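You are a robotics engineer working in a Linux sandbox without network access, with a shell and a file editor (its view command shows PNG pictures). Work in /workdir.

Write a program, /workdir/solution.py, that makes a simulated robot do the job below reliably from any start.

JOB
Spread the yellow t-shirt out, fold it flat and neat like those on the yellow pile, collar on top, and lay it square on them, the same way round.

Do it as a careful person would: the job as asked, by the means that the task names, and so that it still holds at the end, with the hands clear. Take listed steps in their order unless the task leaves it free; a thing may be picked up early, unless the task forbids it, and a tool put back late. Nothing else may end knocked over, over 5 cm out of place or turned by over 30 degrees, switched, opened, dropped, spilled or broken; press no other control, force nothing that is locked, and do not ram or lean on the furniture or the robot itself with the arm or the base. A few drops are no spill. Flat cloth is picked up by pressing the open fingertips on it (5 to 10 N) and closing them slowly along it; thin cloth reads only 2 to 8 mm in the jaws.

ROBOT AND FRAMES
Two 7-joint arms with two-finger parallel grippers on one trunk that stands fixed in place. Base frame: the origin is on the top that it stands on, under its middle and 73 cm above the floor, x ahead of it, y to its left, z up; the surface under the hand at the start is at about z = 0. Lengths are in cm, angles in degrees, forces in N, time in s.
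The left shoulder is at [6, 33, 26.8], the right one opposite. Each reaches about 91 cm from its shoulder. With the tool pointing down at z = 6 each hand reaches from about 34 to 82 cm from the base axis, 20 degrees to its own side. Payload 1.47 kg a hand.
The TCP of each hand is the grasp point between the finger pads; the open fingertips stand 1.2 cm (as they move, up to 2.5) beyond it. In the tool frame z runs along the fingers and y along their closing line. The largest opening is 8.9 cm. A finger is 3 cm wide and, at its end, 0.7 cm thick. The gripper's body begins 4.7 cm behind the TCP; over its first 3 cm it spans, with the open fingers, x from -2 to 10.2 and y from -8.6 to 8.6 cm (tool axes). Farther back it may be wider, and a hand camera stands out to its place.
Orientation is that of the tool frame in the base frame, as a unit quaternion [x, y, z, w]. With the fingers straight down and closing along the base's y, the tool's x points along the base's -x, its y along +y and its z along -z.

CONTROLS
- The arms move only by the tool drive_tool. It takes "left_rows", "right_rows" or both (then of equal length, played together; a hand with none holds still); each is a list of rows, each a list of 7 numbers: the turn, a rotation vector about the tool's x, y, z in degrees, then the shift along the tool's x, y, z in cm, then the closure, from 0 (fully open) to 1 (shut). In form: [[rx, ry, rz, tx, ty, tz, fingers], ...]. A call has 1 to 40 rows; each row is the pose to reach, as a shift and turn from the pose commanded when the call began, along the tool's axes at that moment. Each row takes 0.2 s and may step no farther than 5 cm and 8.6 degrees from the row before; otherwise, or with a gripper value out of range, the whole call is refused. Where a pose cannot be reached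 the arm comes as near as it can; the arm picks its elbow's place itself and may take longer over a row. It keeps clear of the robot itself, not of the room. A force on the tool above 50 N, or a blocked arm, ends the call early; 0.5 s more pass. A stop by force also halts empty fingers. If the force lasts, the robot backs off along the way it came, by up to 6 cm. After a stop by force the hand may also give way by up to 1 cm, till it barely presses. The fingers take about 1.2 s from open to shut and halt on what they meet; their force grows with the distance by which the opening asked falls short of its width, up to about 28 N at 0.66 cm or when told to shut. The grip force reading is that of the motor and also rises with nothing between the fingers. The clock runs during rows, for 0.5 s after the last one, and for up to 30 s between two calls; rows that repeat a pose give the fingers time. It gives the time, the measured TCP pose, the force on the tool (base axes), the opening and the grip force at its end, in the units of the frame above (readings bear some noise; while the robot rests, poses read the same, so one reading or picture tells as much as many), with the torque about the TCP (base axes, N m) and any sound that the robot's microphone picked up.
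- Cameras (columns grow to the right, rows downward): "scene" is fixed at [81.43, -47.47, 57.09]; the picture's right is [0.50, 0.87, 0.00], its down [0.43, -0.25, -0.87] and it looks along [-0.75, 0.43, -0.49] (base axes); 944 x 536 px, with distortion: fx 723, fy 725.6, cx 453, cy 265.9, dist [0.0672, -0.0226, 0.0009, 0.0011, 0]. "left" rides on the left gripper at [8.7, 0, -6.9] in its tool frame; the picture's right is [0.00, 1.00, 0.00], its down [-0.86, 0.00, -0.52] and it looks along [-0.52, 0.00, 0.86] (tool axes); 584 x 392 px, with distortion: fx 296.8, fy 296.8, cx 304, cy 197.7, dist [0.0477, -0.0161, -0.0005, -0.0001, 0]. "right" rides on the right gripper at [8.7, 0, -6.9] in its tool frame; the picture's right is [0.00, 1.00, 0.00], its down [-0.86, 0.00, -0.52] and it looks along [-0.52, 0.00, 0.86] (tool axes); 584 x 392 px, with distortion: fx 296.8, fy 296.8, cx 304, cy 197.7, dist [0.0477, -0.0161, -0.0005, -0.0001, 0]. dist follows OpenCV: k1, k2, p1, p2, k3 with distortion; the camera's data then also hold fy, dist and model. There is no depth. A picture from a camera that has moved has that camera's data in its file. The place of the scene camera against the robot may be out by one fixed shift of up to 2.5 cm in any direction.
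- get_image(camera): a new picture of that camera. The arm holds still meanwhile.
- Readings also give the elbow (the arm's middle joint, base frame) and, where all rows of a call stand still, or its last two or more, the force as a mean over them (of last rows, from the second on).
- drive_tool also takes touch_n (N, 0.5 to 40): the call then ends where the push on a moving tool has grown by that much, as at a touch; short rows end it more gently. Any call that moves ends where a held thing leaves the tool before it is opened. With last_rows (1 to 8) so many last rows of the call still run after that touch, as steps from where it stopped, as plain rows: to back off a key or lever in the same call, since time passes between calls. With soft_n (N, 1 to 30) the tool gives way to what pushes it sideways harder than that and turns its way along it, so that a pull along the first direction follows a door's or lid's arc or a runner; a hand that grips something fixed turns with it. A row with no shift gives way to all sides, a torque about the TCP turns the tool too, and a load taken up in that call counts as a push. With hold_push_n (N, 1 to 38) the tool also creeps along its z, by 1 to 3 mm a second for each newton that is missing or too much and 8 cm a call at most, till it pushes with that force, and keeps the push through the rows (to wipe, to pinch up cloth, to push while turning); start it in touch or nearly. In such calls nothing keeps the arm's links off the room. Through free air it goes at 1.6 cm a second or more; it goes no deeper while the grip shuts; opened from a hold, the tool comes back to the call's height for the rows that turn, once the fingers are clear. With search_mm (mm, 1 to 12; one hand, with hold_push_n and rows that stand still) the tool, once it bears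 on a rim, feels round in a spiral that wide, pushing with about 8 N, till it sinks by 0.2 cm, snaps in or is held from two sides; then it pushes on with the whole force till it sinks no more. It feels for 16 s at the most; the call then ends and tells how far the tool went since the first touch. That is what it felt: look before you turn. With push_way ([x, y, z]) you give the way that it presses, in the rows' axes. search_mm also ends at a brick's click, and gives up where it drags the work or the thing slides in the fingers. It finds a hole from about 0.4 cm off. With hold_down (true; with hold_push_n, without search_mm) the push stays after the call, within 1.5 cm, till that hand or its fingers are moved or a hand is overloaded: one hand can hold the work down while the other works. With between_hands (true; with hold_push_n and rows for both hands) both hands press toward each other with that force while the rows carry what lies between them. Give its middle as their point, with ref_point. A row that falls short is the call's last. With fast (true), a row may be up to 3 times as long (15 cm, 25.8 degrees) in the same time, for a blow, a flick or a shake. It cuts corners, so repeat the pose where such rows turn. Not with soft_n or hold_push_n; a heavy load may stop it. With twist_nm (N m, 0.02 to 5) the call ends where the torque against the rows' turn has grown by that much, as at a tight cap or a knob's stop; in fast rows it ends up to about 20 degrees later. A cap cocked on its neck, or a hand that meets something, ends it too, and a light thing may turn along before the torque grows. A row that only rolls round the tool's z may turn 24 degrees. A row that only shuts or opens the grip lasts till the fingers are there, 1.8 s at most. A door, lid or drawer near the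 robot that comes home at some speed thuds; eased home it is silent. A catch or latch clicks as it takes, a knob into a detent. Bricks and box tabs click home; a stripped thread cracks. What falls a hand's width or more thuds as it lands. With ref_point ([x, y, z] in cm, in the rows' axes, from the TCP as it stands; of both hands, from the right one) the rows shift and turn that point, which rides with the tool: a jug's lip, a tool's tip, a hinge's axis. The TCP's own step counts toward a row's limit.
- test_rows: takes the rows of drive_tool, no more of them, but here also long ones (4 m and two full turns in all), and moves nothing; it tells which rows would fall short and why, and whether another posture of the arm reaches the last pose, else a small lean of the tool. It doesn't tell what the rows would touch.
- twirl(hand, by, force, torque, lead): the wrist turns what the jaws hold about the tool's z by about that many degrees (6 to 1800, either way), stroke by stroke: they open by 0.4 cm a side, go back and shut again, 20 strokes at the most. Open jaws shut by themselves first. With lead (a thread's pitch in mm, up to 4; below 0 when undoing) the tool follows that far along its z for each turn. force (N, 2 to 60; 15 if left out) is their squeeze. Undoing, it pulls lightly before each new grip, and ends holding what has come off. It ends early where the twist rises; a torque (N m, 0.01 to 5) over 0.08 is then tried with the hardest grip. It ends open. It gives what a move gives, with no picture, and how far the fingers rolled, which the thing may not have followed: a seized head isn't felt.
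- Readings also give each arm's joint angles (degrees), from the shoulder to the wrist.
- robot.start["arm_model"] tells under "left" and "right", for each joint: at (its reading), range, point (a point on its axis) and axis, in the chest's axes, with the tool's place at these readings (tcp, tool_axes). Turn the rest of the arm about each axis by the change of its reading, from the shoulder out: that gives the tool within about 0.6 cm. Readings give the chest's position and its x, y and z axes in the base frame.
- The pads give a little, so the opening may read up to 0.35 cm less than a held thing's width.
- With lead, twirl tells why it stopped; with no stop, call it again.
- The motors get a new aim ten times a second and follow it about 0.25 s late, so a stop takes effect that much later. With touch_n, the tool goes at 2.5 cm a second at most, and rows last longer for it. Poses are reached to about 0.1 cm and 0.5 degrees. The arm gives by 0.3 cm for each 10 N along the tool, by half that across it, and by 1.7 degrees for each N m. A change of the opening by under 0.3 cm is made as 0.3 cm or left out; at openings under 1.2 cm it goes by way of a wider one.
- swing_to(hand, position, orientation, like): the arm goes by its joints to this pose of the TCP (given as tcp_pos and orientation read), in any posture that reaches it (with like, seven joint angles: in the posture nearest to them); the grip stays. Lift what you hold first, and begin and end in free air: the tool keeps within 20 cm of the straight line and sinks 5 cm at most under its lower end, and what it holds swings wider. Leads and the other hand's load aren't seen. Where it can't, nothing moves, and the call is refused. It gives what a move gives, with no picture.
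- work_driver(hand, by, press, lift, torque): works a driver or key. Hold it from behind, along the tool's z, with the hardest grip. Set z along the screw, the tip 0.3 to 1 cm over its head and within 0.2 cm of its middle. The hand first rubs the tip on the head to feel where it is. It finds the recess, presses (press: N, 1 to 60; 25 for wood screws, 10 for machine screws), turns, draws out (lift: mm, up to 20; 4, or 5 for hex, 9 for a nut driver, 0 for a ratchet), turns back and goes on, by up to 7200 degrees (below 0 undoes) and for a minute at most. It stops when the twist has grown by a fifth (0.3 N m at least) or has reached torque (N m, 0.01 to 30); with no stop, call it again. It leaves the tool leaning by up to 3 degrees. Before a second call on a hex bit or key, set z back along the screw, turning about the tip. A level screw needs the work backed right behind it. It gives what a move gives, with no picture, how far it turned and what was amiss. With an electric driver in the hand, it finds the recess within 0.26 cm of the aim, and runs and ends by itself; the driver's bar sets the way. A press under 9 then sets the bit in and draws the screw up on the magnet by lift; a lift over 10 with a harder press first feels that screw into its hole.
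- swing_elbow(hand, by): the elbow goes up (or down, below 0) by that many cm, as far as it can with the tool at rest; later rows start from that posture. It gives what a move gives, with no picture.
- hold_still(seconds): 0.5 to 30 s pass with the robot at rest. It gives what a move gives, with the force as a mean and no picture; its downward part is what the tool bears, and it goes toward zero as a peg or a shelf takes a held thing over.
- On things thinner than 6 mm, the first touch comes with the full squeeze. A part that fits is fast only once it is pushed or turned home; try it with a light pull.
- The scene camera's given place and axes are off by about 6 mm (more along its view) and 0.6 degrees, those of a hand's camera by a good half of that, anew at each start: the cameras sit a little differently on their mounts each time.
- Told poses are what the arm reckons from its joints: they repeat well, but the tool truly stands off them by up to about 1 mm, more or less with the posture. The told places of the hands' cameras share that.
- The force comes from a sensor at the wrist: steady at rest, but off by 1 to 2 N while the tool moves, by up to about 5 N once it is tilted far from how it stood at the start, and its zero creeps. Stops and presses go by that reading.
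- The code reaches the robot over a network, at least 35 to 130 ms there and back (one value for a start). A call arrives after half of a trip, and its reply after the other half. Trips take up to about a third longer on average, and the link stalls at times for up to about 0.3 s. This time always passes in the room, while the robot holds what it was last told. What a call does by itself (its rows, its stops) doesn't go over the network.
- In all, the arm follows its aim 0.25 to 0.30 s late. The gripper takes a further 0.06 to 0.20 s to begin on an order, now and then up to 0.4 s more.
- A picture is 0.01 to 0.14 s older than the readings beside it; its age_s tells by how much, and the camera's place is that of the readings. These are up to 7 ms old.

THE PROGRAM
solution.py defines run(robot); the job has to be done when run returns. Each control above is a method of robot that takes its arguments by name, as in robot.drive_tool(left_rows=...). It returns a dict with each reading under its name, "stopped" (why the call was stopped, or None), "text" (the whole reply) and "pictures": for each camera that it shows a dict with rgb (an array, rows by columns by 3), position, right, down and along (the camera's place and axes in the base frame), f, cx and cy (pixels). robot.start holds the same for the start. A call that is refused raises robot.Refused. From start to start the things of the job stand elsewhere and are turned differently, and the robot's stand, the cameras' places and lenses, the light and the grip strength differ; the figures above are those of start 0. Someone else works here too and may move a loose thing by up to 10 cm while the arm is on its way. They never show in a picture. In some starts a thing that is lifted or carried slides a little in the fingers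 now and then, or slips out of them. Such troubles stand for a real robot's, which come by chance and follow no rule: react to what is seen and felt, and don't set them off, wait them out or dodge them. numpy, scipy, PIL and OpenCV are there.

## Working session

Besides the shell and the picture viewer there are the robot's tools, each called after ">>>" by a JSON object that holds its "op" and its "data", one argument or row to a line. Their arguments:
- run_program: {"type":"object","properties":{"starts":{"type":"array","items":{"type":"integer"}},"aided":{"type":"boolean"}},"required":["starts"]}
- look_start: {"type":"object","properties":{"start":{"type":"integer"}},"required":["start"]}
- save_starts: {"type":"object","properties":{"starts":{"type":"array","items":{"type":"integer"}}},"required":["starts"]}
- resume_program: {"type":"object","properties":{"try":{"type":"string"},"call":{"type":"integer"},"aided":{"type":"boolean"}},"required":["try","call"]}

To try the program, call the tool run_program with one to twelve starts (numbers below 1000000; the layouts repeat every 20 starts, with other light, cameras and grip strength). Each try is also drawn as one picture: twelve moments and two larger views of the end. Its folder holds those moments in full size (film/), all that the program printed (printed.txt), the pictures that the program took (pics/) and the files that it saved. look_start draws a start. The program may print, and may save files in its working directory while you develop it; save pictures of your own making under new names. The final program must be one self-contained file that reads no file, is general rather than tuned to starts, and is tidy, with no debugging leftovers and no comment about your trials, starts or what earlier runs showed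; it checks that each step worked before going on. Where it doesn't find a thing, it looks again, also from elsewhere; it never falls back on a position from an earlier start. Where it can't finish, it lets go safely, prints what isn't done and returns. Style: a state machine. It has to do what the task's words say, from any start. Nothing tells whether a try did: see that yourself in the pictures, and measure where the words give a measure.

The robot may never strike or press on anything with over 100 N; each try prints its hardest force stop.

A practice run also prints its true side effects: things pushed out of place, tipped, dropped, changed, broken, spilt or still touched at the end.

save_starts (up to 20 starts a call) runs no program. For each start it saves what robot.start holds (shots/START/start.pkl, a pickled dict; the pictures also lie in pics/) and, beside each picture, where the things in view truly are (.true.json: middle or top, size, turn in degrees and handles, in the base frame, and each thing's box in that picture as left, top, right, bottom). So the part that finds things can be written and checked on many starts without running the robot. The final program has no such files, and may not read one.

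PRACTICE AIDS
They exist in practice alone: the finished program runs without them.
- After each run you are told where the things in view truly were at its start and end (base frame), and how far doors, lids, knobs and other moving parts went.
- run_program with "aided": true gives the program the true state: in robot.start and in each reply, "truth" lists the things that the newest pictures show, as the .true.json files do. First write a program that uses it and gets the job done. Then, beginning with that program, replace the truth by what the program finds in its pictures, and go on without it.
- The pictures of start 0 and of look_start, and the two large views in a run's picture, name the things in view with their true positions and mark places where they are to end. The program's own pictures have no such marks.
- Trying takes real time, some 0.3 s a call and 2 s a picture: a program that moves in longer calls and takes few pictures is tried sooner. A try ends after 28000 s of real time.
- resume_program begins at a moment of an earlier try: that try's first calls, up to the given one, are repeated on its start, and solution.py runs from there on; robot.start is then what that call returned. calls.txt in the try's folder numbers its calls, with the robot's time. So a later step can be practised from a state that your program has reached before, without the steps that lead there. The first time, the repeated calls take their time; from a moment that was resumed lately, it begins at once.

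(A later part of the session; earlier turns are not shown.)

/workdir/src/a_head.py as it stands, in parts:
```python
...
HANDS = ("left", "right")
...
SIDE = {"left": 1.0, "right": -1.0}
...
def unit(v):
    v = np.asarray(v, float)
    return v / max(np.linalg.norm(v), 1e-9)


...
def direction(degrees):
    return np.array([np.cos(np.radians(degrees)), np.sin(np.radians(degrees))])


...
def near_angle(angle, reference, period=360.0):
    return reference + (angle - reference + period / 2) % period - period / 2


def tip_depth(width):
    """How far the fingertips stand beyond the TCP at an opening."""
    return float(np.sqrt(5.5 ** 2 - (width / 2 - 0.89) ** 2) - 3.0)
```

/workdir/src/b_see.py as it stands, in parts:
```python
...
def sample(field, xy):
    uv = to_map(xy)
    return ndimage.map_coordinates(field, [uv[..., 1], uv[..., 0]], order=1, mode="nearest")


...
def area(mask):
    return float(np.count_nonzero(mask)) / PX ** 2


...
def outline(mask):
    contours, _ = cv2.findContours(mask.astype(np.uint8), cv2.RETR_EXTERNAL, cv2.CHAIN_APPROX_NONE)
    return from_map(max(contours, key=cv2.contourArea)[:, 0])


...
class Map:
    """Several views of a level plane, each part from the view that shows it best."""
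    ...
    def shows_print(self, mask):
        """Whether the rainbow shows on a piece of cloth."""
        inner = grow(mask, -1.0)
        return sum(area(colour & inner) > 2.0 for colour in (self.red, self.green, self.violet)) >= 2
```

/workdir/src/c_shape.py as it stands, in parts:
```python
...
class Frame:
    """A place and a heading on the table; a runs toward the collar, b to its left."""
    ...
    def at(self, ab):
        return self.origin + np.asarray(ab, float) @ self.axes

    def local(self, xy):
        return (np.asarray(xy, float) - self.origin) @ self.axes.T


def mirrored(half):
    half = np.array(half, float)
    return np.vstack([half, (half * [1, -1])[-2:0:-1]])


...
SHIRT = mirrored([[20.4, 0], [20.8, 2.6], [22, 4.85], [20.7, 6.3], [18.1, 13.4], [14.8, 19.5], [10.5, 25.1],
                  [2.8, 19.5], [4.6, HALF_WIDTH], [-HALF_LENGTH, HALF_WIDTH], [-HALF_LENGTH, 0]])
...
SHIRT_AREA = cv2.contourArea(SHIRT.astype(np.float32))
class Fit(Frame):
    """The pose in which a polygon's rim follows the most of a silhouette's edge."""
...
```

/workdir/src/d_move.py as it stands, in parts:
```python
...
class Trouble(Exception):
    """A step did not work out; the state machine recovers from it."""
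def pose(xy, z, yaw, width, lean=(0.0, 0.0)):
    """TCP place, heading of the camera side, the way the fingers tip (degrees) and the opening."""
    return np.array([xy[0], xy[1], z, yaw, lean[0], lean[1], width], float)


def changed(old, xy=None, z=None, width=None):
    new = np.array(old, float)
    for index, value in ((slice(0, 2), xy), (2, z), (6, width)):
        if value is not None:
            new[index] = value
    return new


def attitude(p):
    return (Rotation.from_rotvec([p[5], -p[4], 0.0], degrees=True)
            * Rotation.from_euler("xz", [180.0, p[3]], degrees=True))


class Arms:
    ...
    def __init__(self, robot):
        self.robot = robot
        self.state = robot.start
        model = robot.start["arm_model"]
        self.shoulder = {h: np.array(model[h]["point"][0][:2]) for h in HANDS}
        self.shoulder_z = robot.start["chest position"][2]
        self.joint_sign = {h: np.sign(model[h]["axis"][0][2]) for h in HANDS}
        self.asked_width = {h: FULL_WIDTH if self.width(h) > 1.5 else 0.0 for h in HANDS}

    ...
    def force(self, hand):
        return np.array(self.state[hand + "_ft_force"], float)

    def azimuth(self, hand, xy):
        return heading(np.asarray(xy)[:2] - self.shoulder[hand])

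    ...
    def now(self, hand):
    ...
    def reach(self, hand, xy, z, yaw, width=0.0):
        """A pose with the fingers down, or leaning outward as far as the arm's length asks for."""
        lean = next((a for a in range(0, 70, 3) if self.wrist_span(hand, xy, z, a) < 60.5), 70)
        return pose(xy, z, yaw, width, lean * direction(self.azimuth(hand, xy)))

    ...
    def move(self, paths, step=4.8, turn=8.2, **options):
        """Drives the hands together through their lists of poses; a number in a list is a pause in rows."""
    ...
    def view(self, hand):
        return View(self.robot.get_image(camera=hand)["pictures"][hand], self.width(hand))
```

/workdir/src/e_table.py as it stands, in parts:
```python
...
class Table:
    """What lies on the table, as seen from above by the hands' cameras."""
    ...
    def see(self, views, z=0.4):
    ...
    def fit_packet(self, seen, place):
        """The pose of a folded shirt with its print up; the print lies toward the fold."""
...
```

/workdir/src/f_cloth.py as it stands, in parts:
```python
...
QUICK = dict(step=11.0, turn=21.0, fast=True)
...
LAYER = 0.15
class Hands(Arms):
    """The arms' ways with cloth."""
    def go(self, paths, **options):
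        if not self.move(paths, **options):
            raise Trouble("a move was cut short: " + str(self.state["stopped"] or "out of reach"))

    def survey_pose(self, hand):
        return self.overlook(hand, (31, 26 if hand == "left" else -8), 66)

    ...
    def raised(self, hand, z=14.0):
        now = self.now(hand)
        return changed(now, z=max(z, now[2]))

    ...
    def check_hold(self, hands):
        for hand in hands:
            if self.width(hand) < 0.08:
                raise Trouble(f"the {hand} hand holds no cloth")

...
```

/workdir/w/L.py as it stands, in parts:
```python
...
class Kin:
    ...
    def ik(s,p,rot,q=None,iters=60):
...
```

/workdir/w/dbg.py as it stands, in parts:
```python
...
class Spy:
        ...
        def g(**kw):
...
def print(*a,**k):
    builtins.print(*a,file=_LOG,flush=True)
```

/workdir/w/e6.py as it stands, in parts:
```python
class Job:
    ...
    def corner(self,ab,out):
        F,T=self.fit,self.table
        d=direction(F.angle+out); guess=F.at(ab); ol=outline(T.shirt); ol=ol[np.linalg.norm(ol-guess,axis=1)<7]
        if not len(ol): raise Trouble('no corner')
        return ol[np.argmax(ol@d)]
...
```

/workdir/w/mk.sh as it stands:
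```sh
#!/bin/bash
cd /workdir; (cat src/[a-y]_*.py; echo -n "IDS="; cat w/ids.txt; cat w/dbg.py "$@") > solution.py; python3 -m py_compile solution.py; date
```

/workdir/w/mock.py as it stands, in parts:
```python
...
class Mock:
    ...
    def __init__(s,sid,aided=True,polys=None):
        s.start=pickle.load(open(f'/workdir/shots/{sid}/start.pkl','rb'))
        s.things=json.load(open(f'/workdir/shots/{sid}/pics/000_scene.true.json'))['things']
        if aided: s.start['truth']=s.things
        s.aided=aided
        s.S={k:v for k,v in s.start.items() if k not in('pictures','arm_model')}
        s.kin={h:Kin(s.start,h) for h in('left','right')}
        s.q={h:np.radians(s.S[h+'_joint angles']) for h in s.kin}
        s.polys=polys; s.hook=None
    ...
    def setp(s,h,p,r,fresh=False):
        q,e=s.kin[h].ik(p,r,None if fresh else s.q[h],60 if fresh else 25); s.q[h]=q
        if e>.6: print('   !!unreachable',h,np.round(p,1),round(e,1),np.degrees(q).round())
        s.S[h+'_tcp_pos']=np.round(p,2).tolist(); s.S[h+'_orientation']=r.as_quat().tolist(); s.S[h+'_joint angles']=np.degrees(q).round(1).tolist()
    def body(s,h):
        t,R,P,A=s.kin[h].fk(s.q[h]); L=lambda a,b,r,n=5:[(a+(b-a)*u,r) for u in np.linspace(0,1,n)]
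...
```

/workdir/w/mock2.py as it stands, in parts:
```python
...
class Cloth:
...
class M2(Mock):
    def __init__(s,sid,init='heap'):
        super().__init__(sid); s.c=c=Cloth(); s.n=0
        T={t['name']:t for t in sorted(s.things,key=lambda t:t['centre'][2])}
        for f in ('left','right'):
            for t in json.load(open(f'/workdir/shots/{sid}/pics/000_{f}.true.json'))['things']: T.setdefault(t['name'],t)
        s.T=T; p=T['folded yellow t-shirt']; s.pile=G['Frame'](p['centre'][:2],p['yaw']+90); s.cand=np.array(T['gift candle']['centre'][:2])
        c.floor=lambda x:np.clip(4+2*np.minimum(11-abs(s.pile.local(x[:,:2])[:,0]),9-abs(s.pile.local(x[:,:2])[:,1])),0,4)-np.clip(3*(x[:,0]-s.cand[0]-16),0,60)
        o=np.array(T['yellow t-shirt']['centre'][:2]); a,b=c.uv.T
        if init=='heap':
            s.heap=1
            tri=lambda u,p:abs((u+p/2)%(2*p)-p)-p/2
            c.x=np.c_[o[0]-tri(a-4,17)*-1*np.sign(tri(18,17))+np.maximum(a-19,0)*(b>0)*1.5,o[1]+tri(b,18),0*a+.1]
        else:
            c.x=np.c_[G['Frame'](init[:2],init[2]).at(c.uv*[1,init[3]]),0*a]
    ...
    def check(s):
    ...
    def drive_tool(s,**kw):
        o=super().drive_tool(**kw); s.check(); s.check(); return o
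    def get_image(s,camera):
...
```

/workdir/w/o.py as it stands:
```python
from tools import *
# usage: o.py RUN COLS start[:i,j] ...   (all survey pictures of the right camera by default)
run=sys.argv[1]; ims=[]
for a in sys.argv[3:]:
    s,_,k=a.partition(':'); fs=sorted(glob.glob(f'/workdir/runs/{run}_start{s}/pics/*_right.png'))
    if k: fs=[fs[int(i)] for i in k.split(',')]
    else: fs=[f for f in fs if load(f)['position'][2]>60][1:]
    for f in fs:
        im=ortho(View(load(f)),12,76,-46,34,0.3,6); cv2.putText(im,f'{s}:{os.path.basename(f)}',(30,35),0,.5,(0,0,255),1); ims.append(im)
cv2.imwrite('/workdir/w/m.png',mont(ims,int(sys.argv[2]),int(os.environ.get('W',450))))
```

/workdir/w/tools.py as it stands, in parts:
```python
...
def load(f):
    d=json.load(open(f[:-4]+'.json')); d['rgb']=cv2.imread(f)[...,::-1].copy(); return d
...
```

View /workdir/w/m.png

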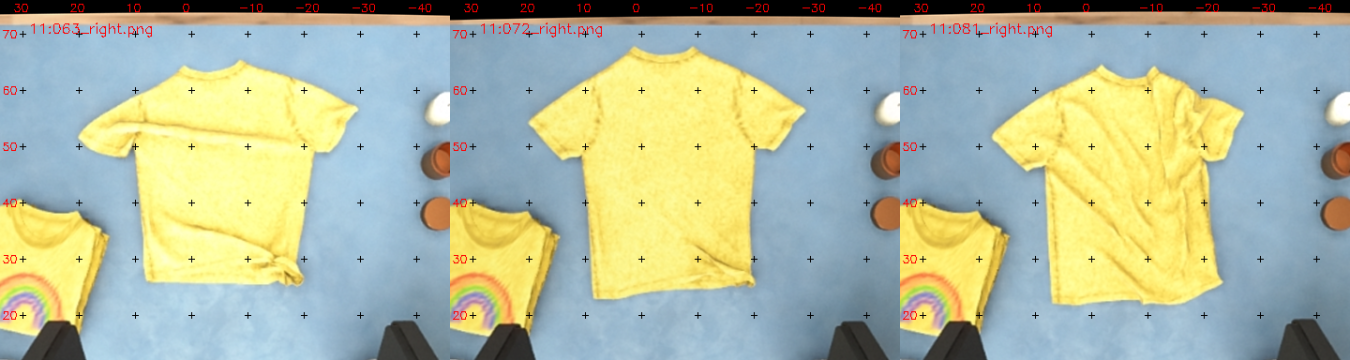

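```bash
cd /workdir && cat > w/e7.py <<'EOF'
def tip_pose(xy,z,yaw,width,lean=(0,0)):
    p=pose(xy,z,yaw,width,lean); p[:3]-=attitude(p).apply([0,0,tip_depth(width)]); return p
def lag(F,ab,radius):
    near=np.linalg.norm(F.points-ab,axis=1)<radius
    P=F.at(F.points[near]); N=F.normals[near]@F.axes
    S=np.stack(np.meshgrid(*[np.arange(-8,8.1,.5)]*2),-1).reshape(-1,2)
    sc=(np.clip(sample(F.depth,P-1.0*N+S[:,None]),-1,1)-np.clip(sample(F.depth,P+1.0*N+S[:,None]),-1,1)).mean(1)/2
    k=np.argmax(sc-.012*np.linalg.norm(S,axis=1)); return S[k],sc[k]
class Job:
    def __init__(self,robot):
        self.hands=Hands(robot); self.table=Table([*self.hands.shoulder.values(),(0,0)])
    def look(self,fit=True):
        H,T=self.hands,self.table
        H.go({h:[H.raised(h),H.survey_pose(h)] for h in HANDS},**QUICK)
        T.see([H.view(h) for h in HANDS])
        if not fit: return
        self.fit=F=Fit(T.shirt,SHIRT)
        print('LOOK',F.origin.round(1),round(F.angle),'share',round(F.share,2),'area',round(area(T.shirt)/SHIRT_AREA,2),'print',T.map.shows_print(T.shirt))
    def stroke(self,paths,push=3):
        H=self.hands; yaws={h:H.azimuth(h,p[0])+55*SIDE[h] for h,p in paths.items()}
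        H.go({h:[H.raised(h),H.reach(h,p[0],11,yaws[h])] for h,p in paths.items()},**QUICK)
        H.go({h:[tip_pose(p[0],1.2,yaws[h],0),tip_pose(p[0],.25,yaws[h],0)] for h,p in paths.items()})
        H.move({h:[2,tip_pose(p[1],.25,yaws[h],0),1] for h,p in paths.items()},step=1.0,hold_push_n=push)
        H.go({h:changed(H.now(h),z=9) for h in paths})
    def settle(self):
        F=self.fit; todo={}
        for h,site,centre,radius in (('left',[12,12],[13,13],12),('right',[-17,11.5],[-22,16],11)):
            L=[(*lag(F,np.multiply(centre,[1,s]),radius),F.at(np.multiply(site,[1,s]))) for s in (1,-1)]
            print(h,L); d,sc,p=max(L,key=lambda l:np.linalg.norm(l[0]))
            if np.linalg.norm(d)>1.2: todo[h]=(p+d,p-.3*unit(d))
        if todo: self.stroke(todo)
        return bool(todo)
    def corner(self,ab,out):
        F,T=self.fit,self.table
        d=direction(F.angle+out); guess=F.at(ab); ol=outline(T.shirt); ol=ol[np.linalg.norm(ol-guess,axis=1)<9]
        if not len(ol): raise Trouble('no corner')
        return ol[np.argmax(ol@d)]
    def grab(self,spots,w,layers=1,floor=0):
        H=self.hands
        down={h:tip_pose(xy,floor+LAYER*layers-.2,yaw,w) for h,(xy,yaw) in spots.items()}
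        H.go({h:[H.raised(h),H.reach(h,p[:2],12,p[3],w)] for h,p in down.items()},**QUICK)
        rest={h:H.force(h)[2] for h in down}
        H.go({h:[changed(p,z=p[2]+1.5),p,1] for h,p in down.items()})
        for _ in range(3):
            e={h:H.force(h)[2]-rest[h]-7.5 for h in down}
            if max(map(abs,e.values()))<4: break
            H.go({h:[changed(H.now(h),z=H.now(h)[2]+np.clip(x/33,-.35,.8)),1] for h,x in e.items()})
        H.go({h:changed(H.now(h),width=0.0) for h in down})
        for h in down: H.robot.get_image(camera=h)
        H.check_hold(down)
    def turn_over(self,grips,line,inward,lean,w,layers=1,loss=.2,end_z=1.2):
        H=self.hands
        self.grab(grips,w,layers)
        paths={}
        for h,(xy,yaw) in grips.items():
            r=(line-xy)@inward-w/2; d=2*r-loss
            paths[h]=[tip_pose(xy+inward*d*(1-np.cos(np.pi*u))/2,(.75*r+.5)*np.sin(np.pi*u)+end_z*u,yaw,0,-inward*lean*max(0,2*u-1)) for u in np.linspace(0,1,11)[1:]]
        H.go({h:p[:5] for h,p in paths.items()},step=3); H.robot.get_image(camera='scene')
        H.go({h:p[5:] for h,p in paths.items()},step=3); H.robot.get_image(camera='scene')
        for h in grips: H.robot.get_image(camera=h)
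        H.go({h:changed(p[-1],width=2.5) for h,p in paths.items()})
        H.go({h:[changed(p[-1],xy=p[-1][:2]+inward*2.5,z=p[-1][2]+1.5,width=2.5),changed(p[-1],xy=p[-1][:2]+inward*4,z=p[-1][2]+8,width=2.5)] for h,p in paths.items()},step=2)
def run(robot):
    robot.start.setdefault('arm_model',{h:dict(point=[[6,33*SIDE[h],0]],axis=[[0,0,-SIDE[h]]]) for h in HANDS})
    robot=Spy(robot); J=Job(robot); H=J.hands; T=J.table
    try:
        J.look()
        for _ in range(2):
            if not J.settle(): break
            J.look()
        F=J.fit
        G={s:(J.corner([10.5,s*25.1],s*90)+np.array([-.8,-s*2.8])@F.axes,J.corner([-22,s*16.15],s*135)+np.array([2,-s*1.8])@F.axes) for s in (1,-1)}
        for s,lean in ((1,30),(-1,0)):
            inward=-s*F.axes[1]; sh=0 if s>0 else 1.0*F.axes[1]
            J.turn_over({'left':(G[s][0]+sh,F.angle),'right':(G[s][1]+sh,F.angle-180)},F.at([0,s*8.8])+sh,inward,lean,3.5)
            J.look(False)
    except Trouble as e: print('TROUBLE',e)
EOF
w/mk.sh w/e7.py; cd w; INIT="(45.7,-7,73,-1)" python3 mock2.py 2 | grep -v unreach | tail -20
```

```text
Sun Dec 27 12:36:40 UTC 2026
LOOK [45.6 -6.9] 73 share 0.97 area 1.01 print False
left [(array([0., 0.]), np.float32(0.8534996), array([37.5845175,  8.0305919])), (array([0., 0.]), np.float32(0.84986305), array([60.54367766,  1.03938565]))]
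right [(array([0., 0.]), np.float32(0.91267306), array([ 29.61512578, -19.85737676])), (array([0., 0.]), np.float32(0.8973558), array([ 51.61765427, -26.55728275]))]
   grip left [ 10. -23.] 2
   grip right [-20. -13.] 2
   grip left [ 7. 19.] 2
   grip right [-20.  13.] 1
clock 27.9
```

>>> {"op": "resume_program", "data": {
  "try": "runs/009_start2",
  "call": 42,
  "aided": true
}}

```text
start 2: the program ran to its end; ended at 189 s after 49 calls; force stops 0; side effects: none; picture: runs/012_start2/film.png
truly, at the start (base frame, cm): yellow t-shirt middle [34.2, -12.3, 2.8], its own corners (two of the hem, then the upper outer ends) [[30.3, -15.7, 0.2], [31.8, -9.7, 0.2], [27.8, -8.0, 1.0], [36.2, -18.9, 0.1]], the middle of its top edge [39.9, -9.8, 1.5], 20% lying open; candle tin lid middle [38.0, -44.0, 0.7], turned -90.0 degrees; gift candle tin middle [47.0, -44.0, 2.3], turned -90.0 degrees; gift candle middle [56.0, -44.0, 1.8], turned -90.0 degrees; folded yellow t-shirt middle [28.5, 24.1, 3.1], turned -69.0 degrees; folded yellow t-shirt middle [28.7, 23.4, 1.0], turned -72.0 degrees
truly, at the end (base frame, cm): yellow t-shirt middle [46.5, -6.5, 0.8], its own corners (two of the hem, then the upper outer ends) [[46.1, -28.9, 2.2], [35.6, -26.9, 2.0], [50.8, 3.2, 2.0], [54.9, 0.4, 1.7]], the middle of its top edge [52.4, 11.3, 0.4], 52% lying open
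```

```bash
cd /workdir; cat > w/lg.sh <<'EOF'
#!/bin/bash
# compact log
sed -E 's/ R=[0-9]+//; s/ q3=[-0-9]+//g; s/own .* open/open/; s/, /,/g; s/np.float32//g; s/array//g' /workdir/runs/$1/log.txt | grep -v "pic \(left\|scene\)" | cut -c1-${2:-170}
EOF
chmod +x w/lg.sh; w/lg.sh 012_start2; cd w; python3 o.py 012 3 2:$(python3 -c "
import glob,json
fs=sorted(glob.glob('/workdir/runs/012_start2/pics/*_right.png'))
print(','.join(str(i) for i,f in enumerate(fs) if json.load(open(f[:-4]+'.json'))['position'][2]>60))"); ls ../runs/012_start2/pics/*.png | xargs -n1 basename | tr '\n' ' '
```

```text
  #1 drive2 t=120.8 |l [27.05,26.07,55.56] F[0.0,0.1,0.2] w8.87 q7=31 |r [27.04,-7.79,55.59] F[0.0,-0.3,0.2] w8.87 q7=1
  #3 pic right open 0.85 top 2.5
LOOK [45.6 -7. ] 73 share 0.57 area 0.91 print False
left [(([1.,0.]),(0.730618),([37.61176146, 7.92327602])),(([-0.5, 0.5]),(0.5020685),([60.58276313, 0.97107618]))]
right [(([3.5,0.5]),(0.6738471),([ 29.68974919,-19.97818848])),(([0.5,2. ]),(0.8371056),([ 51.70362579,-26.64071333]))]
  #4 drive6 t=128.1 |l [27.05,26.05,55.56] F[0.0,0.1,0.3] w8.87 q7=31 |r [32.95,-19.59,11.04] F[0.3,-0.1,-0.1] w0.0 q7=5
  #5 drive3 t=129.6 |l [27.05,26.06,55.56] F[0.0,0.1,0.3] w8.87 q7=31 |r [33.13,-19.48,2.72] F[0.1,-0.3,2.0] w0.0 q7=3
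  #6 drive7 t=132.4 |l [27.05,26.05,55.56] F[-0.1,0.1,0.3] w8.87 q7=31 |r [31.03,-19.59,2.75] F[0.2,0.0,1.0] w0.0 q7=8 stops so far: 1 stopped in row 5 (right hand): the 
  #7 drive2 t=133.4 |l [27.05,26.05,55.56] F[-0.1,0.0,0.2] w8.87 q7=31 |r [30.98,-19.67,8.99] F[0.4,0.0,0.2] w0.0 q7=13 stops so far: 1
  #8 drive5 t=135.8 |l [27.09,25.97,55.59] F[-0.1,0.2,0.4] w8.87 q7=31 |r [27.18,-7.87,55.55] F[0.3,-0.5,0.0] w8.84 q7=13 stops so far: 1
  #10 pic right open 0.89 top 2.2
LOOK [46.1 -6.7] 74 share 0.72 area 0.94 print False
left [(([ 0.5,-0.5]),(0.7504878),([37.90453537, 8.12472407])),(([-1., 0.]),(0.5037261),([60.96860307, 1.4877985 ]))]
right [(([0.5,0.5]),(0.8313765),([ 30.36541839,-19.88262702])),(([-1.5, 0.5]),(0.8369177),([ 52.46848327,-26.24301402]))]
  #11 drive6 t=140.1 |l [27.1,25.95,55.58] F[0.1,0.0,0.2] w8.87 q7=31 |r [50.94,-25.77,10.94] F[0.2,-0.1,0.4] w0.0 q7=25 stops so far: 1
  #12 drive3 t=141.5 |l [27.09,25.97,55.58] F[-0.2,0.0,0.3] w8.87 q7=31 |r [51.04,-25.73,2.72] F[0.3,0.0,0.9] w0.0 q7=18 stops so far: 1
  #13 drive5 t=143.2 |l [27.09,25.97,55.59] F[0.0,-0.2,0.4] w8.87 q7=31 |r [52.73,-26.31,2.67] F[-0.9,0.3,3.2] w0.0 q7=18 stops so far: 1
  #14 drive2 t=144.2 |l [27.09,25.96,55.59] F[0.0,-0.1,0.4] w8.87 q7=31 |r [52.64,-26.33,8.88] F[0.2,-0.2,-0.2] w0.0 q7=22 stops so far: 1
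  #15 drive6 t=146.2 |l [27.05,26.05,55.57] F[-0.1,-0.2,0.3] w8.87 q7=31 |r [27.2,-7.76,55.58] F[0.2,-0.4,0.1] w8.84 q7=12 stops so far: 1
  #17 pic right open 0.89 top 2.2
LOOK [46.2 -6.9] 74 share 0.78 area 0.95 print False
  #18 drive7 t=150.9 |l [29.34,8.36,12.09] F[-0.2,-0.4,0.4] w3.57 q7=111 |r [26.8,-22.42,12.0] F[0.4,-0.1,0.1] w3.54 q7=80 stops so far: 1
  #19 drive4 t=153.9 |l [29.31,8.32,2.59] F[-0.1,0.5,5.8] w3.64 q7=122 |r [26.9,-22.38,2.66] F[0.3,-0.7,6.7] w3.54 q7=114 stops so far: 1
  #20 drive1 t=159.5 |l [29.34,8.31,2.64] F[-0.1,-0.4,7.1] w0.41 q7=123 |r [27.03,-22.34,2.73] F[2.1,-0.6,8.4] w0.51 q7=113 stops so far: 1
  #22 pic right open 0.89 top 2.2
  #23 drive7 t=162.5 |l [38.67,5.84,10.71] F[-0.2,-0.1,0.3] w0.41 q7=115 |r [30.05,-23.78,6.01] F[0.2,0.1,0.0] w0.51 q7=111 stops so far: 1
  #25 drive7 t=164.8 |l [49.35,2.57,3.26] F[-0.4,-0.2,-0.4] w0.41 q7=112 |r [34.87,-24.95,3.19] F[0.3,0.3,0.2] w0.48 q7=108 stops so far: 1
  #28 pic right open 0.72 top 2.7
  #29 drive1 t=166.4 |l [49.39,2.64,3.43] F[0.0,-0.1,0.3] w2.48 q7=112 |r [34.87,-24.94,3.38] F[0.0,0.4,1.1] w2.48 q7=109 stops so far: 1
  #30 drive6 t=168.2 |l [53.23,1.49,11.24] F[-0.4,-0.1,-0.4] w2.48 q7=110 |r [38.76,-26.14,11.31] F[0.3,0.6,0.2] w2.48 q7=107 stops so far: 1
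  #31 drive7 t=170.5 |l [26.97,26.04,55.48] F[-0.1,0.0,0.2] w8.84 q7=17 |r [27.08,-7.75,55.61] F[0.3,-0.8,0.3] w8.87 q7=36 stops so far: 1
  #33 pic right open 0.72 top 2.3
  #34 drive7 t=174.9 |l [62.97,-6.67,11.78] F[0.1,-0.1,0.4] w3.47 q7=120 |r [52.87,-29.8,11.93] F[0.2,-0.1,0.1] w3.54 q7=116 stops so far: 1
  #35 drive4 t=176.3 |l [63.22,-6.71,2.65] F[-0.8,0.1,4.9] w3.47 q7=119 |r [52.99,-29.52,2.69] F[-0.1,0.2,7.0] w3.57 q7=123 stops so far: 1
  #36 drive1 t=178.5 |l [63.27,-6.73,2.68] F[-0.1,-0.2,4.4] w0.41 q7=118 |r [53.04,-29.5,2.74] F[-1.4,-0.2,8.8] w0.37 q7=122 stops so far: 1
  #38 pic right open 0.69 top 2.6
  #39 drive5 t=181.1 |l [56.69,-4.94,8.35] F[-0.3,-0.2,0.2] w0.37 q7=123 |r [49.75,-28.75,5.55] F[0.4,-0.2,0.0] w0.37 q7=120 stops so far: 1
  #41 drive5 t=182.8 |l [50.44,-3.05,3.58] F[-0.4,-0.3,0.8] w0.37 q7=128 |r [46.99,-27.78,3.62] F[0.5,-0.3,1.3] w0.37 q7=123 stops so far: 1
  #44 pic right open 0.52 top 5.0
  #45 drive1 t=184.4 |l [50.56,-3.09,3.69] F[-0.2,-0.1,0.3] w2.48 q7=128 |r [46.94,-27.92,3.63] F[0.2,-0.1,0.4] w2.45 q7=121 stops so far: 1
  #46 drive6 t=186.3 |l [46.59,-1.84,11.63] F[-0.1,-0.2,0.3] w2.48 q7=126 |r [43.04,-26.69,11.6] F[-0.3,-0.2,0.1] w2.45 q7=110 stops so far: 1
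  #47 drive7 t=188.3 |l [27.39,26.0,55.57] F[0.0,0.2,0.2] w8.87 q7=20 |r [27.16,-7.97,55.57] F[0.6,-0.7,0.2] w8.84 q7=38 stops so far: 1
  #49 pic right open 0.52 top 4.5
061_left.png 062_right.png 070_left.png 071_right.png 078_left.png 079_right.png 085_left.png 086_right.png 088_scene.png 090_scene.png 091_left.png 092_right.png 096_left.png 097_right.png 102_left.png 103_right.png 105_scene.png 107_scene.png 108_left.png 109_right.png 113_left.png 114_right.png 
```

View /workdir/w/m.png

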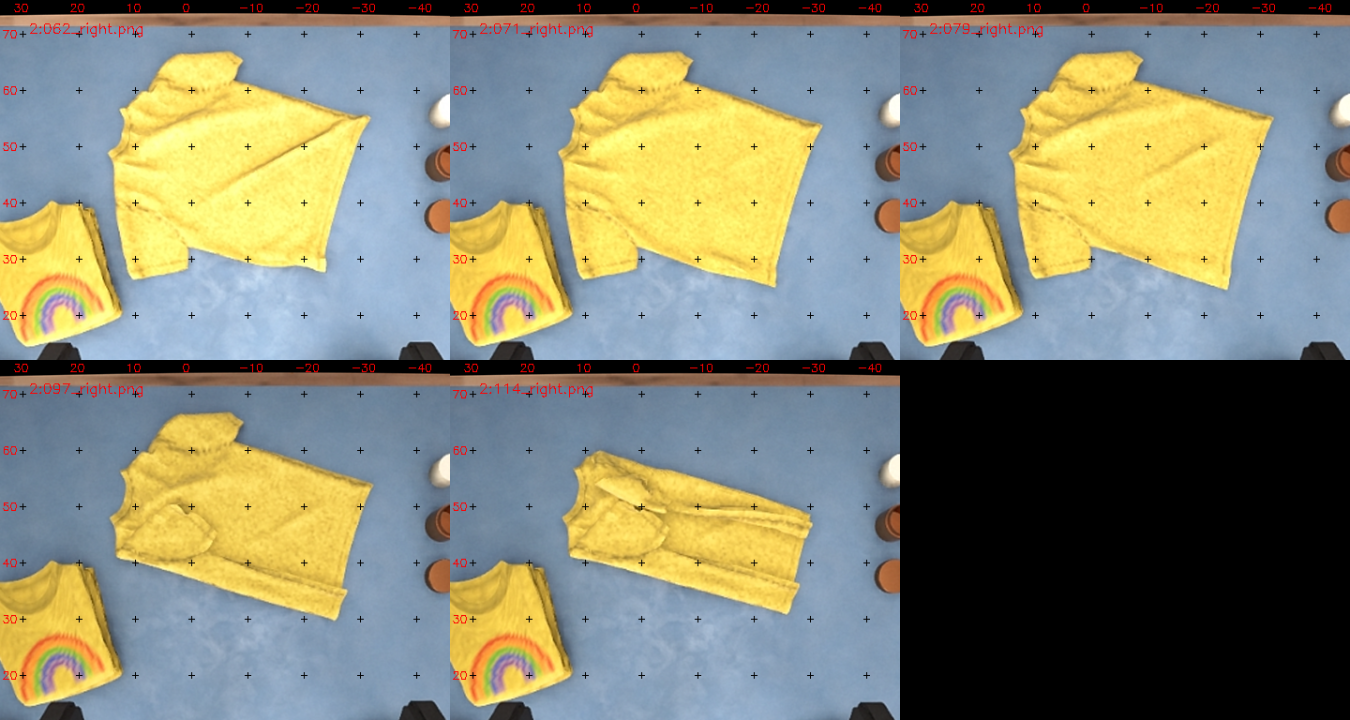

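```bash
cd /workdir && grep "#6 " runs/012_start2/log.txt | cut -c150-700; python3 - <<'EOF'
s=open('w/e7.py').read()
s=s[:s.index("    def turn_over")]
s+='''    def turn_over(self,grips,ends,lean,w=3.5,layers=1,end_z=1.2):
        H=self.hands
        self.grab(grips,w,layers)
        paths={}
        for h,(xy,yaw) in grips.items():
            d=np.linalg.norm(ends[h]-xy); inward=unit(ends[h]-xy)
            paths[h]=[tip_pose(xy+inward*d*(1-np.cos(np.pi*u))/2,(.36*d)*np.sin(np.pi*u)+end_z*u,yaw,0,-inward*lean*max(0,2*u-1)) for u in np.linspace(0,1,11)[1:]]
        H.go({h:p[:5] for h,p in paths.items()},step=3); H.robot.get_image(camera='scene')
        H.go({h:p[5:] for h,p in paths.items()},step=3); H.robot.get_image(camera='scene')
        self.release(grips,inward)
    def release(self,hs,inward):
        H=self.hands; P={h:changed(H.now(h),width=2.5) for h in hs}
        H.go(P)
        H.go({h:[changed(p,xy=p[:2]+inward*2.5,z=p[2]+1.5),changed(p,xy=p[:2]+inward*4,z=p[2]+8)] for h,p in P.items()},step=2)
    def turn_strip(self,F,G):
        H=self.hands; turn=near_angle(G.angle-F.angle,0); sites={'left':[16,0],'right':[-14,0]}
        fr=[Frame(F.origin+(G.origin-F.origin)*u*u,F.angle+turn*u) for u in np.linspace(0,1,25)]
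        P={h:[tip_pose(f.at(ab),.25,F.angle+turn*u+(-135 if h=='left' else -180),0) for f,u in zip(fr,np.linspace(0,1,25))] for h,ab in sites.items()}
        H.go({h:[H.raised(h),changed(p[0],z=11)] for h,p in P.items()},**QUICK)
        H.go({h:[changed(p[0],z=p[0][2]+1),p[0]] for h,p in P.items()})
        H.move({h:[2]+p[1:] for h,p in P.items()},hold_push_n=3)
        H.go({h:changed(H.now(h),z=9) for h in P})
    def carry(self,K):
        H,T=self.hands,self.table; P=T.pile
        self.grab({h:(K.at([6.6,7.5*SIDE[h]]),K.angle+90*SIDE[h]) for h in HANDS},4.0,layers=4)
        def pair(f,a,z,lean): return {h:tip_pose(f.at([a,7.5*SIDE[h]]),z,f.angle+90*SIDE[h],0,-f.axes[0]*lean) for h in HANDS}
        L=[pair(K,4,7,0),pair(K,-4,17,0),pair(K,-10,25,10)]
        H.go({h:[p[h] for p in L] for h in HANDS},step=3); H.robot.get_image(camera='scene'); H.check_hold(HANDS)
        L=[pair(P,-6,26,30),pair(P,-10,24,35)]
        H.go({h:[p[h] for p in L]+[4] for h in HANDS},step=2.5); H.robot.get_image(camera='scene')
        L=[pair(P,-10,21,35),pair(P,-2,14.5,35)]
        H.go({h:[p[h] for p in L] for h in HANDS},step=1.5); H.robot.get_image(camera='scene')
        L=[pair(P,6.6,5.5,30)]
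        H.go({h:[p[h] for p in L] for h in HANDS},step=1.5); H.robot.get_image(camera='scene')
        self.release(HANDS,P.axes[0])
STRIP=mirrored([[20.4,0],[20.8,2.6],[22,4.85],[20.7,6.3],[19.7,9],[-22,9],[-22,0]])
def run(robot):
    robot.start.setdefault('arm_model',{h:dict(point=[[6,33*SIDE[h],0]],axis=[[0,0,-SIDE[h]]]) for h in HANDS})
    robot=Spy(robot); J=Job(robot); H=J.hands; T=J.table
    try:
        J.look()
        for _ in range(1):
            if not J.settle(): break
            J.look()
        F=J.fit
        G={s:(J.corner([10.5,s*25.1],s*90)+np.array([-.8,-s*2.8])@F.axes,J.corner([-22,s*16.15],s*135)+np.array([2,-s*1.8])@F.axes) for s in (1,-1)}
        for s in (1,-1):
            grips={'left':(G[s][0],F.angle),'right':(G[s][1],F.angle-180)}
            J.turn_over(grips,{h:F.at(F.local(g[0])*[1,-1]+[0,s*(18+.7)]) for h,g in grips.items()},30)
        J.look(False); F=Fit(T.shirt,STRIP,F.angle+np.arange(-12,13,3)); print('strip',F.origin,F.angle,F.share)
        J.turn_strip(F,Frame((41,-4),180))
        J.look(False); F=Fit(T.shirt,STRIP,180+np.arange(-21,22,3)); print('strip',F.origin,F.angle,F.share)
        ang=near_angle(F.angle,180)-180
        J.turn_over({h:(F.at([17.3,-7.5*SIDE[h]]),ang+90*SIDE[h]) for h in HANDS},{h:F.at([-18.5,-7.5*SIDE[h]]) for h in HANDS},25,layers=2,end_z=1.6)
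        J.look(False); K=T.fit_packet(Map([H.view(h) for h in HANDS],1.2),F.at([-11,0])); print('packet',K.origin,K.angle,K.share)
        J.carry(K)
        J.look(False)
    except Trouble as e: print('TROUBLE',e)
'''
open('w/e7.py','w').write(s)
EOF
w/mk.sh w/e7.py; cd w; INIT="(45.7,-7,73,-1)" python3 mock2.py 2 | cut -c1-150 | tail -50
```

```text
so far: 1 stopped in row 5 (right hand): the arm was blocked (arm near the robot's body); the commanded pose is now the measured one
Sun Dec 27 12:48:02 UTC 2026
   !!unreachable right [ 40.  -26.3   6.4] 10.4 [ 13.  -9.  -5. 162. -93.  13. 173.]
   !!unreachable left [41.1  2.8  8.1] 3.7 [ 43.   6.  -6. 143. -77.   9. 173.]
   !!unreachable right [ 39.7 -26.2   8. ] 5.9 [-10. -15.  18. 165. -77.   8. 173.]
   !!unreachable left [40.8  2.9  9.7] 1.4 [ 39.   3.  -2. 145. -70.  11. 173.]
   !!unreachable right [ 39.3 -26.    9.7] 0.8 [ -7. -21.  17. 169. -60.   8. 173.]
strip [45.77669914 -7.06109972] 71.6393521865009 0.8225806451612904
strip [ 53.29673616 -23.00382876] 163.21884603248577 0.29838709677419356
   grip left [ -5. -14.] 4
   grip right [-22. -16.] 3
   !!unreachable left [ 58.8 -16.8  15.9] 2.5 [ 43.  70.   1.  19.   0.  92. 116.]
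   !!unreachable left [ 61.5 -17.7  15.6] 6.6 [ 41.  58.   2.  42.   1.  81. 115.]
   !!unreachable left [ 64.  -18.4  14.8] 8.9 [ 40.  72.   2.  19.   1.  92. 114.]
   !!unreachable left [ 66.5 -19.2  13.9] 12.7 [ 38.  60.   3.  42.   1.  81. 113.]
   !!unreachable left [ 68.5 -19.8  12.6] 14.5 [ 38.  74.   4.  19.   1.  92. 113.]
   !!unreachable left [ 70.5 -20.4  11.2] 17.9 [ 36.  63.   4.  42.   1.  81. 112.]
   !!unreachable left [ 71.8 -20.8   9.5] 19.2 [ 37.  76.   5.  19.   1.  92. 112.]
   !!unreachable left [ 73.1 -21.2   7.7] 22.0 [ 35.  65.   5.  42.   1.  81. 112.]
   !!unreachable left [ 73.6 -21.3   5.8] 22.6 [ 36.  79.   6.  19.   1.  93. 111.]
   !!unreachable right [ 69.3 -35.7   5.8] 0.8 [ -5.  73.   2.  28.   3. 100. 103.]
   !!unreachable left [ 74.2 -21.5   3.8] 24.8 [ 34.  68.   7.  42.   1.  82. 111.]
   !!unreachable right [ 69.8 -35.8   3.8] 2.9 [ -5.  87.   3.   5.   2. 111. 103.]
   !!unreachable left [ 74.2 -21.5   3.8] 24.1 [ 35.  80.   6.  19.   1.  93. 111.]
   !!unreachable right [ 69.8 -35.8   3.8] 2.3 [ -5.  75.   3.  28.   2. 101. 103.]
   !!unreachable left [ 75.4 -21.8   4.6] 26.0 [ 34.  68.   7.  42.   1.  82. 111.]
   !!unreachable right [ 71.  -36.2   4.6] 4.1 [ -5.  87.   3.   5.   2. 111. 103.]
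   !!unreachable left [ 76.6 -22.2   5.3] 26.4 [ 35.  80.   6.  19.   0.  93. 111.]
   !!unreachable right [ 72.2 -36.5   5.3] 4.7 [ -6.  74.   4.  28.   2. 101. 103.]
   !!unreachable left [ 76.9 -22.3   6.9] 27.6 [ 33.  66.   7.  42.   1.  83. 111.]
   !!unreachable right [ 72.6 -36.7   6.9] 5.8 [ -5.  85.   4.   5.   1. 112. 103.]
   !!unreachable left [ 77.3 -22.4   8.6] 27.3 [ 35.  77.   6.  19.   0.  95. 111.]
   !!unreachable right [ 72.9 -36.8   8.6] 5.7 [ -6.  71.   4.  28.   2. 103. 103.]
   !!unreachable left [ 77.6 -22.5  10.2] 28.5 [ 33.  64.   7.  42.   1.  85. 111.]
   !!unreachable right [ 73.3 -36.9  10.2] 6.8 [ -6.  82.   4.   5.   1. 114. 103.]
   !!unreachable left [ 78.  -22.6  11.8] 28.2 [ 34.  75.   6.  19.   0.  97. 111.]
   !!unreachable right [ 73.7 -37.   11.8] 6.8 [ -6.  68.   4.  28.   1. 106. 103.]
   !!unreachable left [ 78.  -22.6  14. ] 29.3 [ 33.  62.   7.  42.   1.  87. 112.]
   !!unreachable right [ 73.7 -37.   14. ] 7.8 [ -6.  79.   4.   5.   1. 117. 104.]
   !!unreachable left [ 71.6 -16.5  19.2] 18.7 [ 35.  69.   5.  19.  -1. 101. 102.]
   !!unreachable left [ 65.3 -10.5  24.4] 10.2 [35. 51.  2. 42. -0. 94. 92.]
   !!unreachable right [ 62.  -29.7  24.4] 32.3 [  0.  90.   1.  -1.   8. 147.  87.]
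   !!unreachable left [58.9 -4.4 29.6] 1.0 [ 36.  51.  -1.  30.  -1. 104.  81.]
   !!unreachable right [ 56.2 -26.1  29.6] 40.9 [  5.  92.   1.  -1.  11. 161.  82.]
   !!unreachable right [ 50.4 -22.5  34.8] 44.2 [ 11.  89.   1.  -1.  11. 170.  75.]
   !!unreachable right [ 44.6 -18.9  40. ] 45.5 [ 18.  84.  -1.  -1.   7. 175.  65.]
   !!unreachable right [ 38.7 -15.2  45.2] 84.6 [ 21. 116. -14.  -1. -16. 176.  32.]
   !!unreachable right [ 32.9 -11.6  50.4] 45.9 [ 43.  73.  -6.  -1. -36. 176.  18.]
   !!unreachable right [27.1 -8.  55.6] 41.0 [ 67.  69. -13.  -1. -64. 163.  -1.]
   !!arms close -0.9 [27.1, 26.0, 55.6] [27.1, -8.0, 55.6]
   !!arms close -0.9 [27.1, 26.0, 55.6] [27.1, -8.0, 55.6]
   !!arms close -0.9 [27.1, 26.0, 55.6] [27.1, -8.0, 55.6]Traceback (most recent call last):
  File "/workdir/w/mock2.py", line 108, in <module>
    m=M2(sid,init); G['run'](m); print('clock',m.S['clock'])
                    ~~~~~~~~^^^
  File "solution.py", line 696, in run
    J.look(False); K=T.fit_packet(Map([H.view(h) for h in HANDS],1.2),F.at([-11,0])); print('packet',K.origin,K.angle,K.share)
                                                                                                     ^^^^^^^^
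AttributeError: 'NoneType' object has no attribute 'origin'
```

```bash
cd /workdir && grep -E "^  #(4|5|6|7|18|19|23|25) " runs/012_start2/log.txt | cut -c70-170; python3 - <<'EOF'
s=open('w/dbg.py').read()
s=s.replace("""q3={L[h+'_joint angles'][2]:.0f} q7={L[h+'_joint angles'][6]:.0f}\"""","""q={np.round(L[h+'_joint angles']).astype(int).tolist()} e={np.round(L[h+'_elbow']).astype(int).tolist()}\"""")
open('w/dbg.py','w').write(s)
s=open('w/mock2.py').read()
s=s.replace("            if w<1 and h not in c.grip:","""            if s.pressing and h in s.pressing and h not in c.grip:
                d=np.linalg.norm((c.x-P[h])[:,:2],axis=1); idx=np.argsort(d)[:(d<2).sum()]
                if len(idx): c.grip[h]=(idx,c.x[idx]-P[h])
            if w<1 and h not in c.grip:""")
s=s.replace("        o=super().drive_tool(**kw); s.check(); s.check(); return o","""        s.pressing=[h for h in s.kin if h+'_rows' in kw] if kw.get('hold_push_n') else []
        o=super().drive_tool(**kw); s.check(); s.check()
        for h in s.pressing: s.c.grip.pop(h,None)
        s.pressing=[]; return o""")
s=s.replace("s.c=c=Cloth(); s.n=0","s.c=c=Cloth(); s.n=0; s.pressing=[]")
open('w/mock2.py','w').write(s)
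s=open('w/mock.py').read()
s=s.replace("if e>.6: print('   !!unreachable'","if e>.6:\n            q,e=s.kin[h].ik(p,r,None,60); s.q[h]=q\n        if e>.6: print('   !!unreachable'")
open('w/mock.py','w').write(s)
EOF
sed -i 's/s\/ q3=\[-0-9\]+\/\/g/s\/ q=[^]]*] e=[^]]*]\/\/g/' w/lg.sh; cat w/L.py | head -70; w/mk.sh w/e7.py; cd w; INIT="(45.7,-7,73,-1)" python3 mock2.py 2 | cut -c1-150 | tail -30
```

```text
.87 q3=1 q7=31 |r [32.95, -19.59, 11.04] F[0.3, -0.1, -0.1] w0.0 q3=72 q7=5
.87 q3=1 q7=31 |r [33.13, -19.48, 2.72] F[0.1, -0.3, 2.0] w0.0 q3=90 q7=3
8.87 q3=1 q7=31 |r [31.03, -19.59, 2.75] F[0.2, 0.0, 1.0] w0.0 q3=87 q7=8 stops so far: 1 stopped in 
8.87 q3=1 q7=31 |r [30.98, -19.67, 8.99] F[0.4, 0.0, 0.2] w0.0 q3=69 q7=13 stops so far: 1
 w3.57 q3=29 q7=111 |r [26.8, -22.42, 12.0] F[0.4, -0.1, 0.1] w3.54 q3=64 q7=80 stops so far: 1
3.64 q3=32 q7=122 |r [26.9, -22.38, 2.66] F[0.3, -0.7, 6.7] w3.54 q3=36 q7=114 stops so far: 1
 w0.41 q3=29 q7=115 |r [30.05, -23.78, 6.01] F[0.2, 0.1, 0.0] w0.51 q3=33 q7=111 stops so far: 1
 w0.41 q3=22 q7=112 |r [34.87, -24.95, 3.19] F[0.3, 0.3, 0.2] w0.48 q3=25 q7=108 stops so far: 1
import time, pickle
import numpy as np, cv2
from scipy.spatial.transform import Rotation as Rot

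SIDES=('left','right')
def tool(yaw=0.0,pitch=0.0,roll=0.0):
    """yaw: direction of the tool's x (camera side) in the base frame; pitch>0 tips the fingers toward that side"""
    return Rot.from_euler('z',yaw,degrees=True)*Rot.from_euler('x',180,degrees=True)*Rot.from_euler('y',pitch,degrees=True)*Rot.from_euler('x',roll,degrees=True)

class Bot:
    def __init__(s,robot):
        s.r=robot; s.last=robot.start; s.n=0; s.t0=time.time()
        s.grip={h:(0.0 if robot.start[h+'_grip_width']>8 else 1.0 if robot.start[h+'_grip_width']<1.5 else 1-robot.start[h+'_grip_width']/8.9) for h in SIDES}
    def pos(s,h): return np.array(s.last[h+'_tcp_pos'],float)
    def rot(s,h): return Rot.from_quat(s.last[h+'_orientation'])
    def log(s,tag=''):
        L=s.last
        print(tag,'t=%.1f real=%.0f'%(L['clock'],time.time()-s.t0),L.get('stopped'),*[f"| {h[0]} {L[h+'_tcp_pos']} F{L[h+'_ft_force']} w{L[h+'_grip_width']}" for h in SIDES],flush=True)
    def joints(s):
        print('   ',[s.last[h+'_joint angles'] for h in SIDES],[s.last[h+'_elbow'] for h in SIDES])
    def go(s,left=None,right=None,step=4.0,turn=8.0,**kw):
        """each: list of (pos,rot,grip[,rows]) waypoints, None = keep"""
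        W={h:w for h,w in (('left',left),('right',right)) if w is not None}
        W={h:(w if isinstance(w,list) else [w]) for h,w in W.items()}
        cur={h:(s.pos(h),s.rot(h),s.grip[h]) for h in W}
        seq={h:[] for h in W}
        for i in range(max(len(w) for w in W.values())):
            nxt={}; n=1
            for h,w in W.items():
                t=list(w[min(i,len(w)-1)])+[None]*3
                p=cur[h][0] if t[0] is None else np.array(t[0],float); r=cur[h][1] if t[1] is None else t[1]; g=cur[h][2] if t[2] is None else t[2]
                nxt[h]=(p,r,g)
                n=max(n,int(np.ceil(np.linalg.norm(p-cur[h][0])/step)),int(np.ceil(np.degrees((cur[h][1].inv()*r).magnitude())/turn)),t[3] or 1)
            for h in W:
                rv=(cur[h][1].inv()*nxt[h][1]).as_rotvec()
                for k in range(1,n+1):
                    u=k/n
                    seq[h].append((cur[h][0]+(nxt[h][0]-cur[h][0])*u,cur[h][1]*Rot.from_rotvec(rv*u),cur[h][2]+(nxt[h][2]-cur[h][2])*u))
            cur=nxt
        return s.play(seq,**kw)
    def play(s,seq,**kw):
        N=len(next(iter(seq.values())))
        for a in range(0,N,40):
            args={}
            for h in seq:
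                p0,ri=s.pos(h),s.rot(h).inv()
                args[h+'_rows']=[[*map(float,(ri*r).as_rotvec(degrees=True)),*map(float,ri.apply(p-p0)),float(np.clip(g,0,1))] for p,r,g in seq[h][a:a+40]]
            s.last=s.r.drive_tool(**args,**kw)
            for h in seq: s.grip[h]=args[h+'_rows'][-1][6]
            if s.last['stopped']: break
        return s.last
    def swing(s,h,p,r,**kw):
        s.last=s.r.swing_to(hand=h,position=list(map(float,p)),orientation=list(map(float,r.as_quat())),**kw); return s.last
    def pic(s,cam):
        o=s.r.get_image(camera=cam)
        if 'truth' in o: print('   truth',[ {k:t[k] for k in t if k!='box'} for t in o['truth'] if t['name']=='yellow t-shirt'])
        return o['pictures'][cam]
class Kin:
    def __init__(s,start,h):
        m=start['arm_model'][h]; c=np.array(start['chest position'])
        s.q0=np.radians(m['at']); s.lim=np.radians(m['range'])
        s.pt=np.array(m['point'])+c; s.ax=np.array(m['axis']); s.ax/=np.linalg.norm(s.ax,axis=1)[:,None]
        s.tcp=np.array(m['tcp'])+c; s.R=Rot.from_matrix(np.array(m['tool_axes']).T).as_matrix()
        s.sign=np.sign(s.ax[0,2])
    def fk(s,q):
        R=np.eye(3); t=np.zeros(3); P=[]; A=[]
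        for p,a,d in zip(s.pt,s.ax,q-s.q0):
            P.append(R@p+t); A.append(R@a)
            r=cv2.Rodrigues(a*d)[0]
            t=t+R@(p-r@p); R=R@r
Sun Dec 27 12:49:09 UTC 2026
   !!unreachable left [68.3 -5.4  3.9] 0.8 [ 32.  81.  -0.  17.   0.  81. 105.]
   !!unreachable left [68.3 -5.4  2.4] 0.8 [ 32.  82.  -0.  18.   0.  79. 105.]
   !!unreachable left [68.3 -5.4  2.4] 0.8 [ 32.  82.  -0.  18.   0.  79. 105.]
   !!unreachable left [68.3 -5.4  2.4] 0.8 [ 32.  82.  -0.  18.   0.  79. 105.]
   grip left [10. 20.] 2
   grip right [-20.  13.] 1
   !!unreachable right [ 43.2 -27.2   4.4] 5.9 [  4.   2.  -1. 155. -83.   8. 173.]
   !!unreachable left [44.2  1.9  3.3] 8.7 [ 22.  20.  13. 133. -96.  13. 173.]
   !!unreachable left [44.2  1.9  3.3] 8.7 [ 22.  20.  13. 133. -96.  13. 173.]
   !!unreachable left [43.   2.3  4. ] 8.7 [ 27.  17.   9. 136. -94.  11. 173.]
   !!unreachable left [41.8  2.6  4.8] 8.5 [ 32.  14.   4. 138. -92.  10. 173.]
   !!unreachable left [41.5  2.7  6.4] 6.1 [ 43.  10.  -7. 141. -84.   8. 173.]
   !!unreachable left [41.1  2.8  8.1] 3.7 [ 43.   6.  -6. 143. -77.   9. 173.]
   !!unreachable left [40.8  2.9  9.7] 1.4 [ 39.   3.  -1. 145. -70.  11. 173.]
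   !!unreachable right [ 39.3 -26.    9.7] 0.8 [ -6. -21.  17. 169. -60.   9. 173.]
strip [45.77669914 -7.06109972] 71.6393521865009 0.8225806451612904
strip [37.67341378 -5.88101348] 152.53305636900438 0.3548387096774194
   !!arms close 1.1 [25.78, 8.75, 8.56] [18.86, -4.56, 8.56]
   !!arms close 0.2 [25.78, 8.75, 8.38] [18.86, -4.56, 8.38]
   !!arms close -0.3 [25.78, 8.75, 8.2] [18.86, -4.56, 8.2]
   !!arms close -0.5 [25.78, 8.75, 8.02] [18.86, -4.56, 8.02]
   !!arms close -0.3 [25.78, 8.75, 7.84] [18.86, -4.56, 7.84]
   !!arms close 0.2 [25.78, 8.75, 7.65] [18.86, -4.56, 7.65]
   !!arms close 1.1 [25.78, 8.75, 7.47] [18.86, -4.56, 7.47]
   !!unreachable right [18.9 -4.6  4. ] 0.9 [  70.   -6.   -5.  161.   -1.   25. -173.]
   !!unreachable right [18.9 -4.6  2.5] 1.1 [  68.   -3.   -3.  161.   -0.   21. -173.]
   !!unreachable right [18.9 -4.6  2.5] 1.1 [  68.   -3.   -3.  161.   -0.   21. -173.]
   !!unreachable right [18.9 -4.6  2.5] 1.1 [  68.   -3.   -3.  161.   -0.   21. -173.]
TROUBLE the left hand holds no cloth
clock 49.7
```

>>> {"op": "resume_program", "data": {
  "try": "runs/009_start2",
  "call": 42,
  "aided": true
}}

```text
start 2: the program ran to its end; ended at 187 s after 41 calls; force stops 0; side effects: none; picture: runs/013_start2/film.png
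truly, at the start (base frame, cm): yellow t-shirt middle [34.2, -12.3, 2.8], its own corners (two of the hem, then the upper outer ends) [[30.3, -15.7, 0.2], [31.8, -9.7, 0.2], [27.8, -8.0, 1.0], [36.2, -18.9, 0.1]], the middle of its top edge [39.9, -9.8, 1.5], 20% lying open; candle tin lid middle [38.0, -44.0, 0.7], turned -90.0 degrees; gift candle tin middle [47.0, -44.0, 2.3], turned -90.0 degrees; gift candle middle [56.0, -44.0, 1.8], turned -90.0 degrees; folded yellow t-shirt middle [28.5, 24.1, 3.1], turned -69.0 degrees; folded yellow t-shirt middle [28.7, 23.4, 1.0], turned -72.0 degrees
truly, at the end (base frame, cm): yellow t-shirt middle [40.2, -4.0, 0.8], its own corners (two of the hem, then the upper outer ends) [[62.5, -2.6, 2.1], [61.3, -5.8, 2.6], [29.5, -1.7, 1.6], [31.2, -0.1, 3.2]], the middle of its top edge [21.1, -2.7, 0.3], 48% lying open; folded yellow t-shirt middle [28.7, 23.4, 1.0], turned -72.0 degrees; folded yellow t-shirt middle [28.5, 24.1, 3.1], turned -69.0 degrees; gift candle middle [56.0, -44.0, 1.8], turned -90.0 degrees; gift candle tin middle [47.0, -44.0, 2.3], turned -90.0 degrees
```

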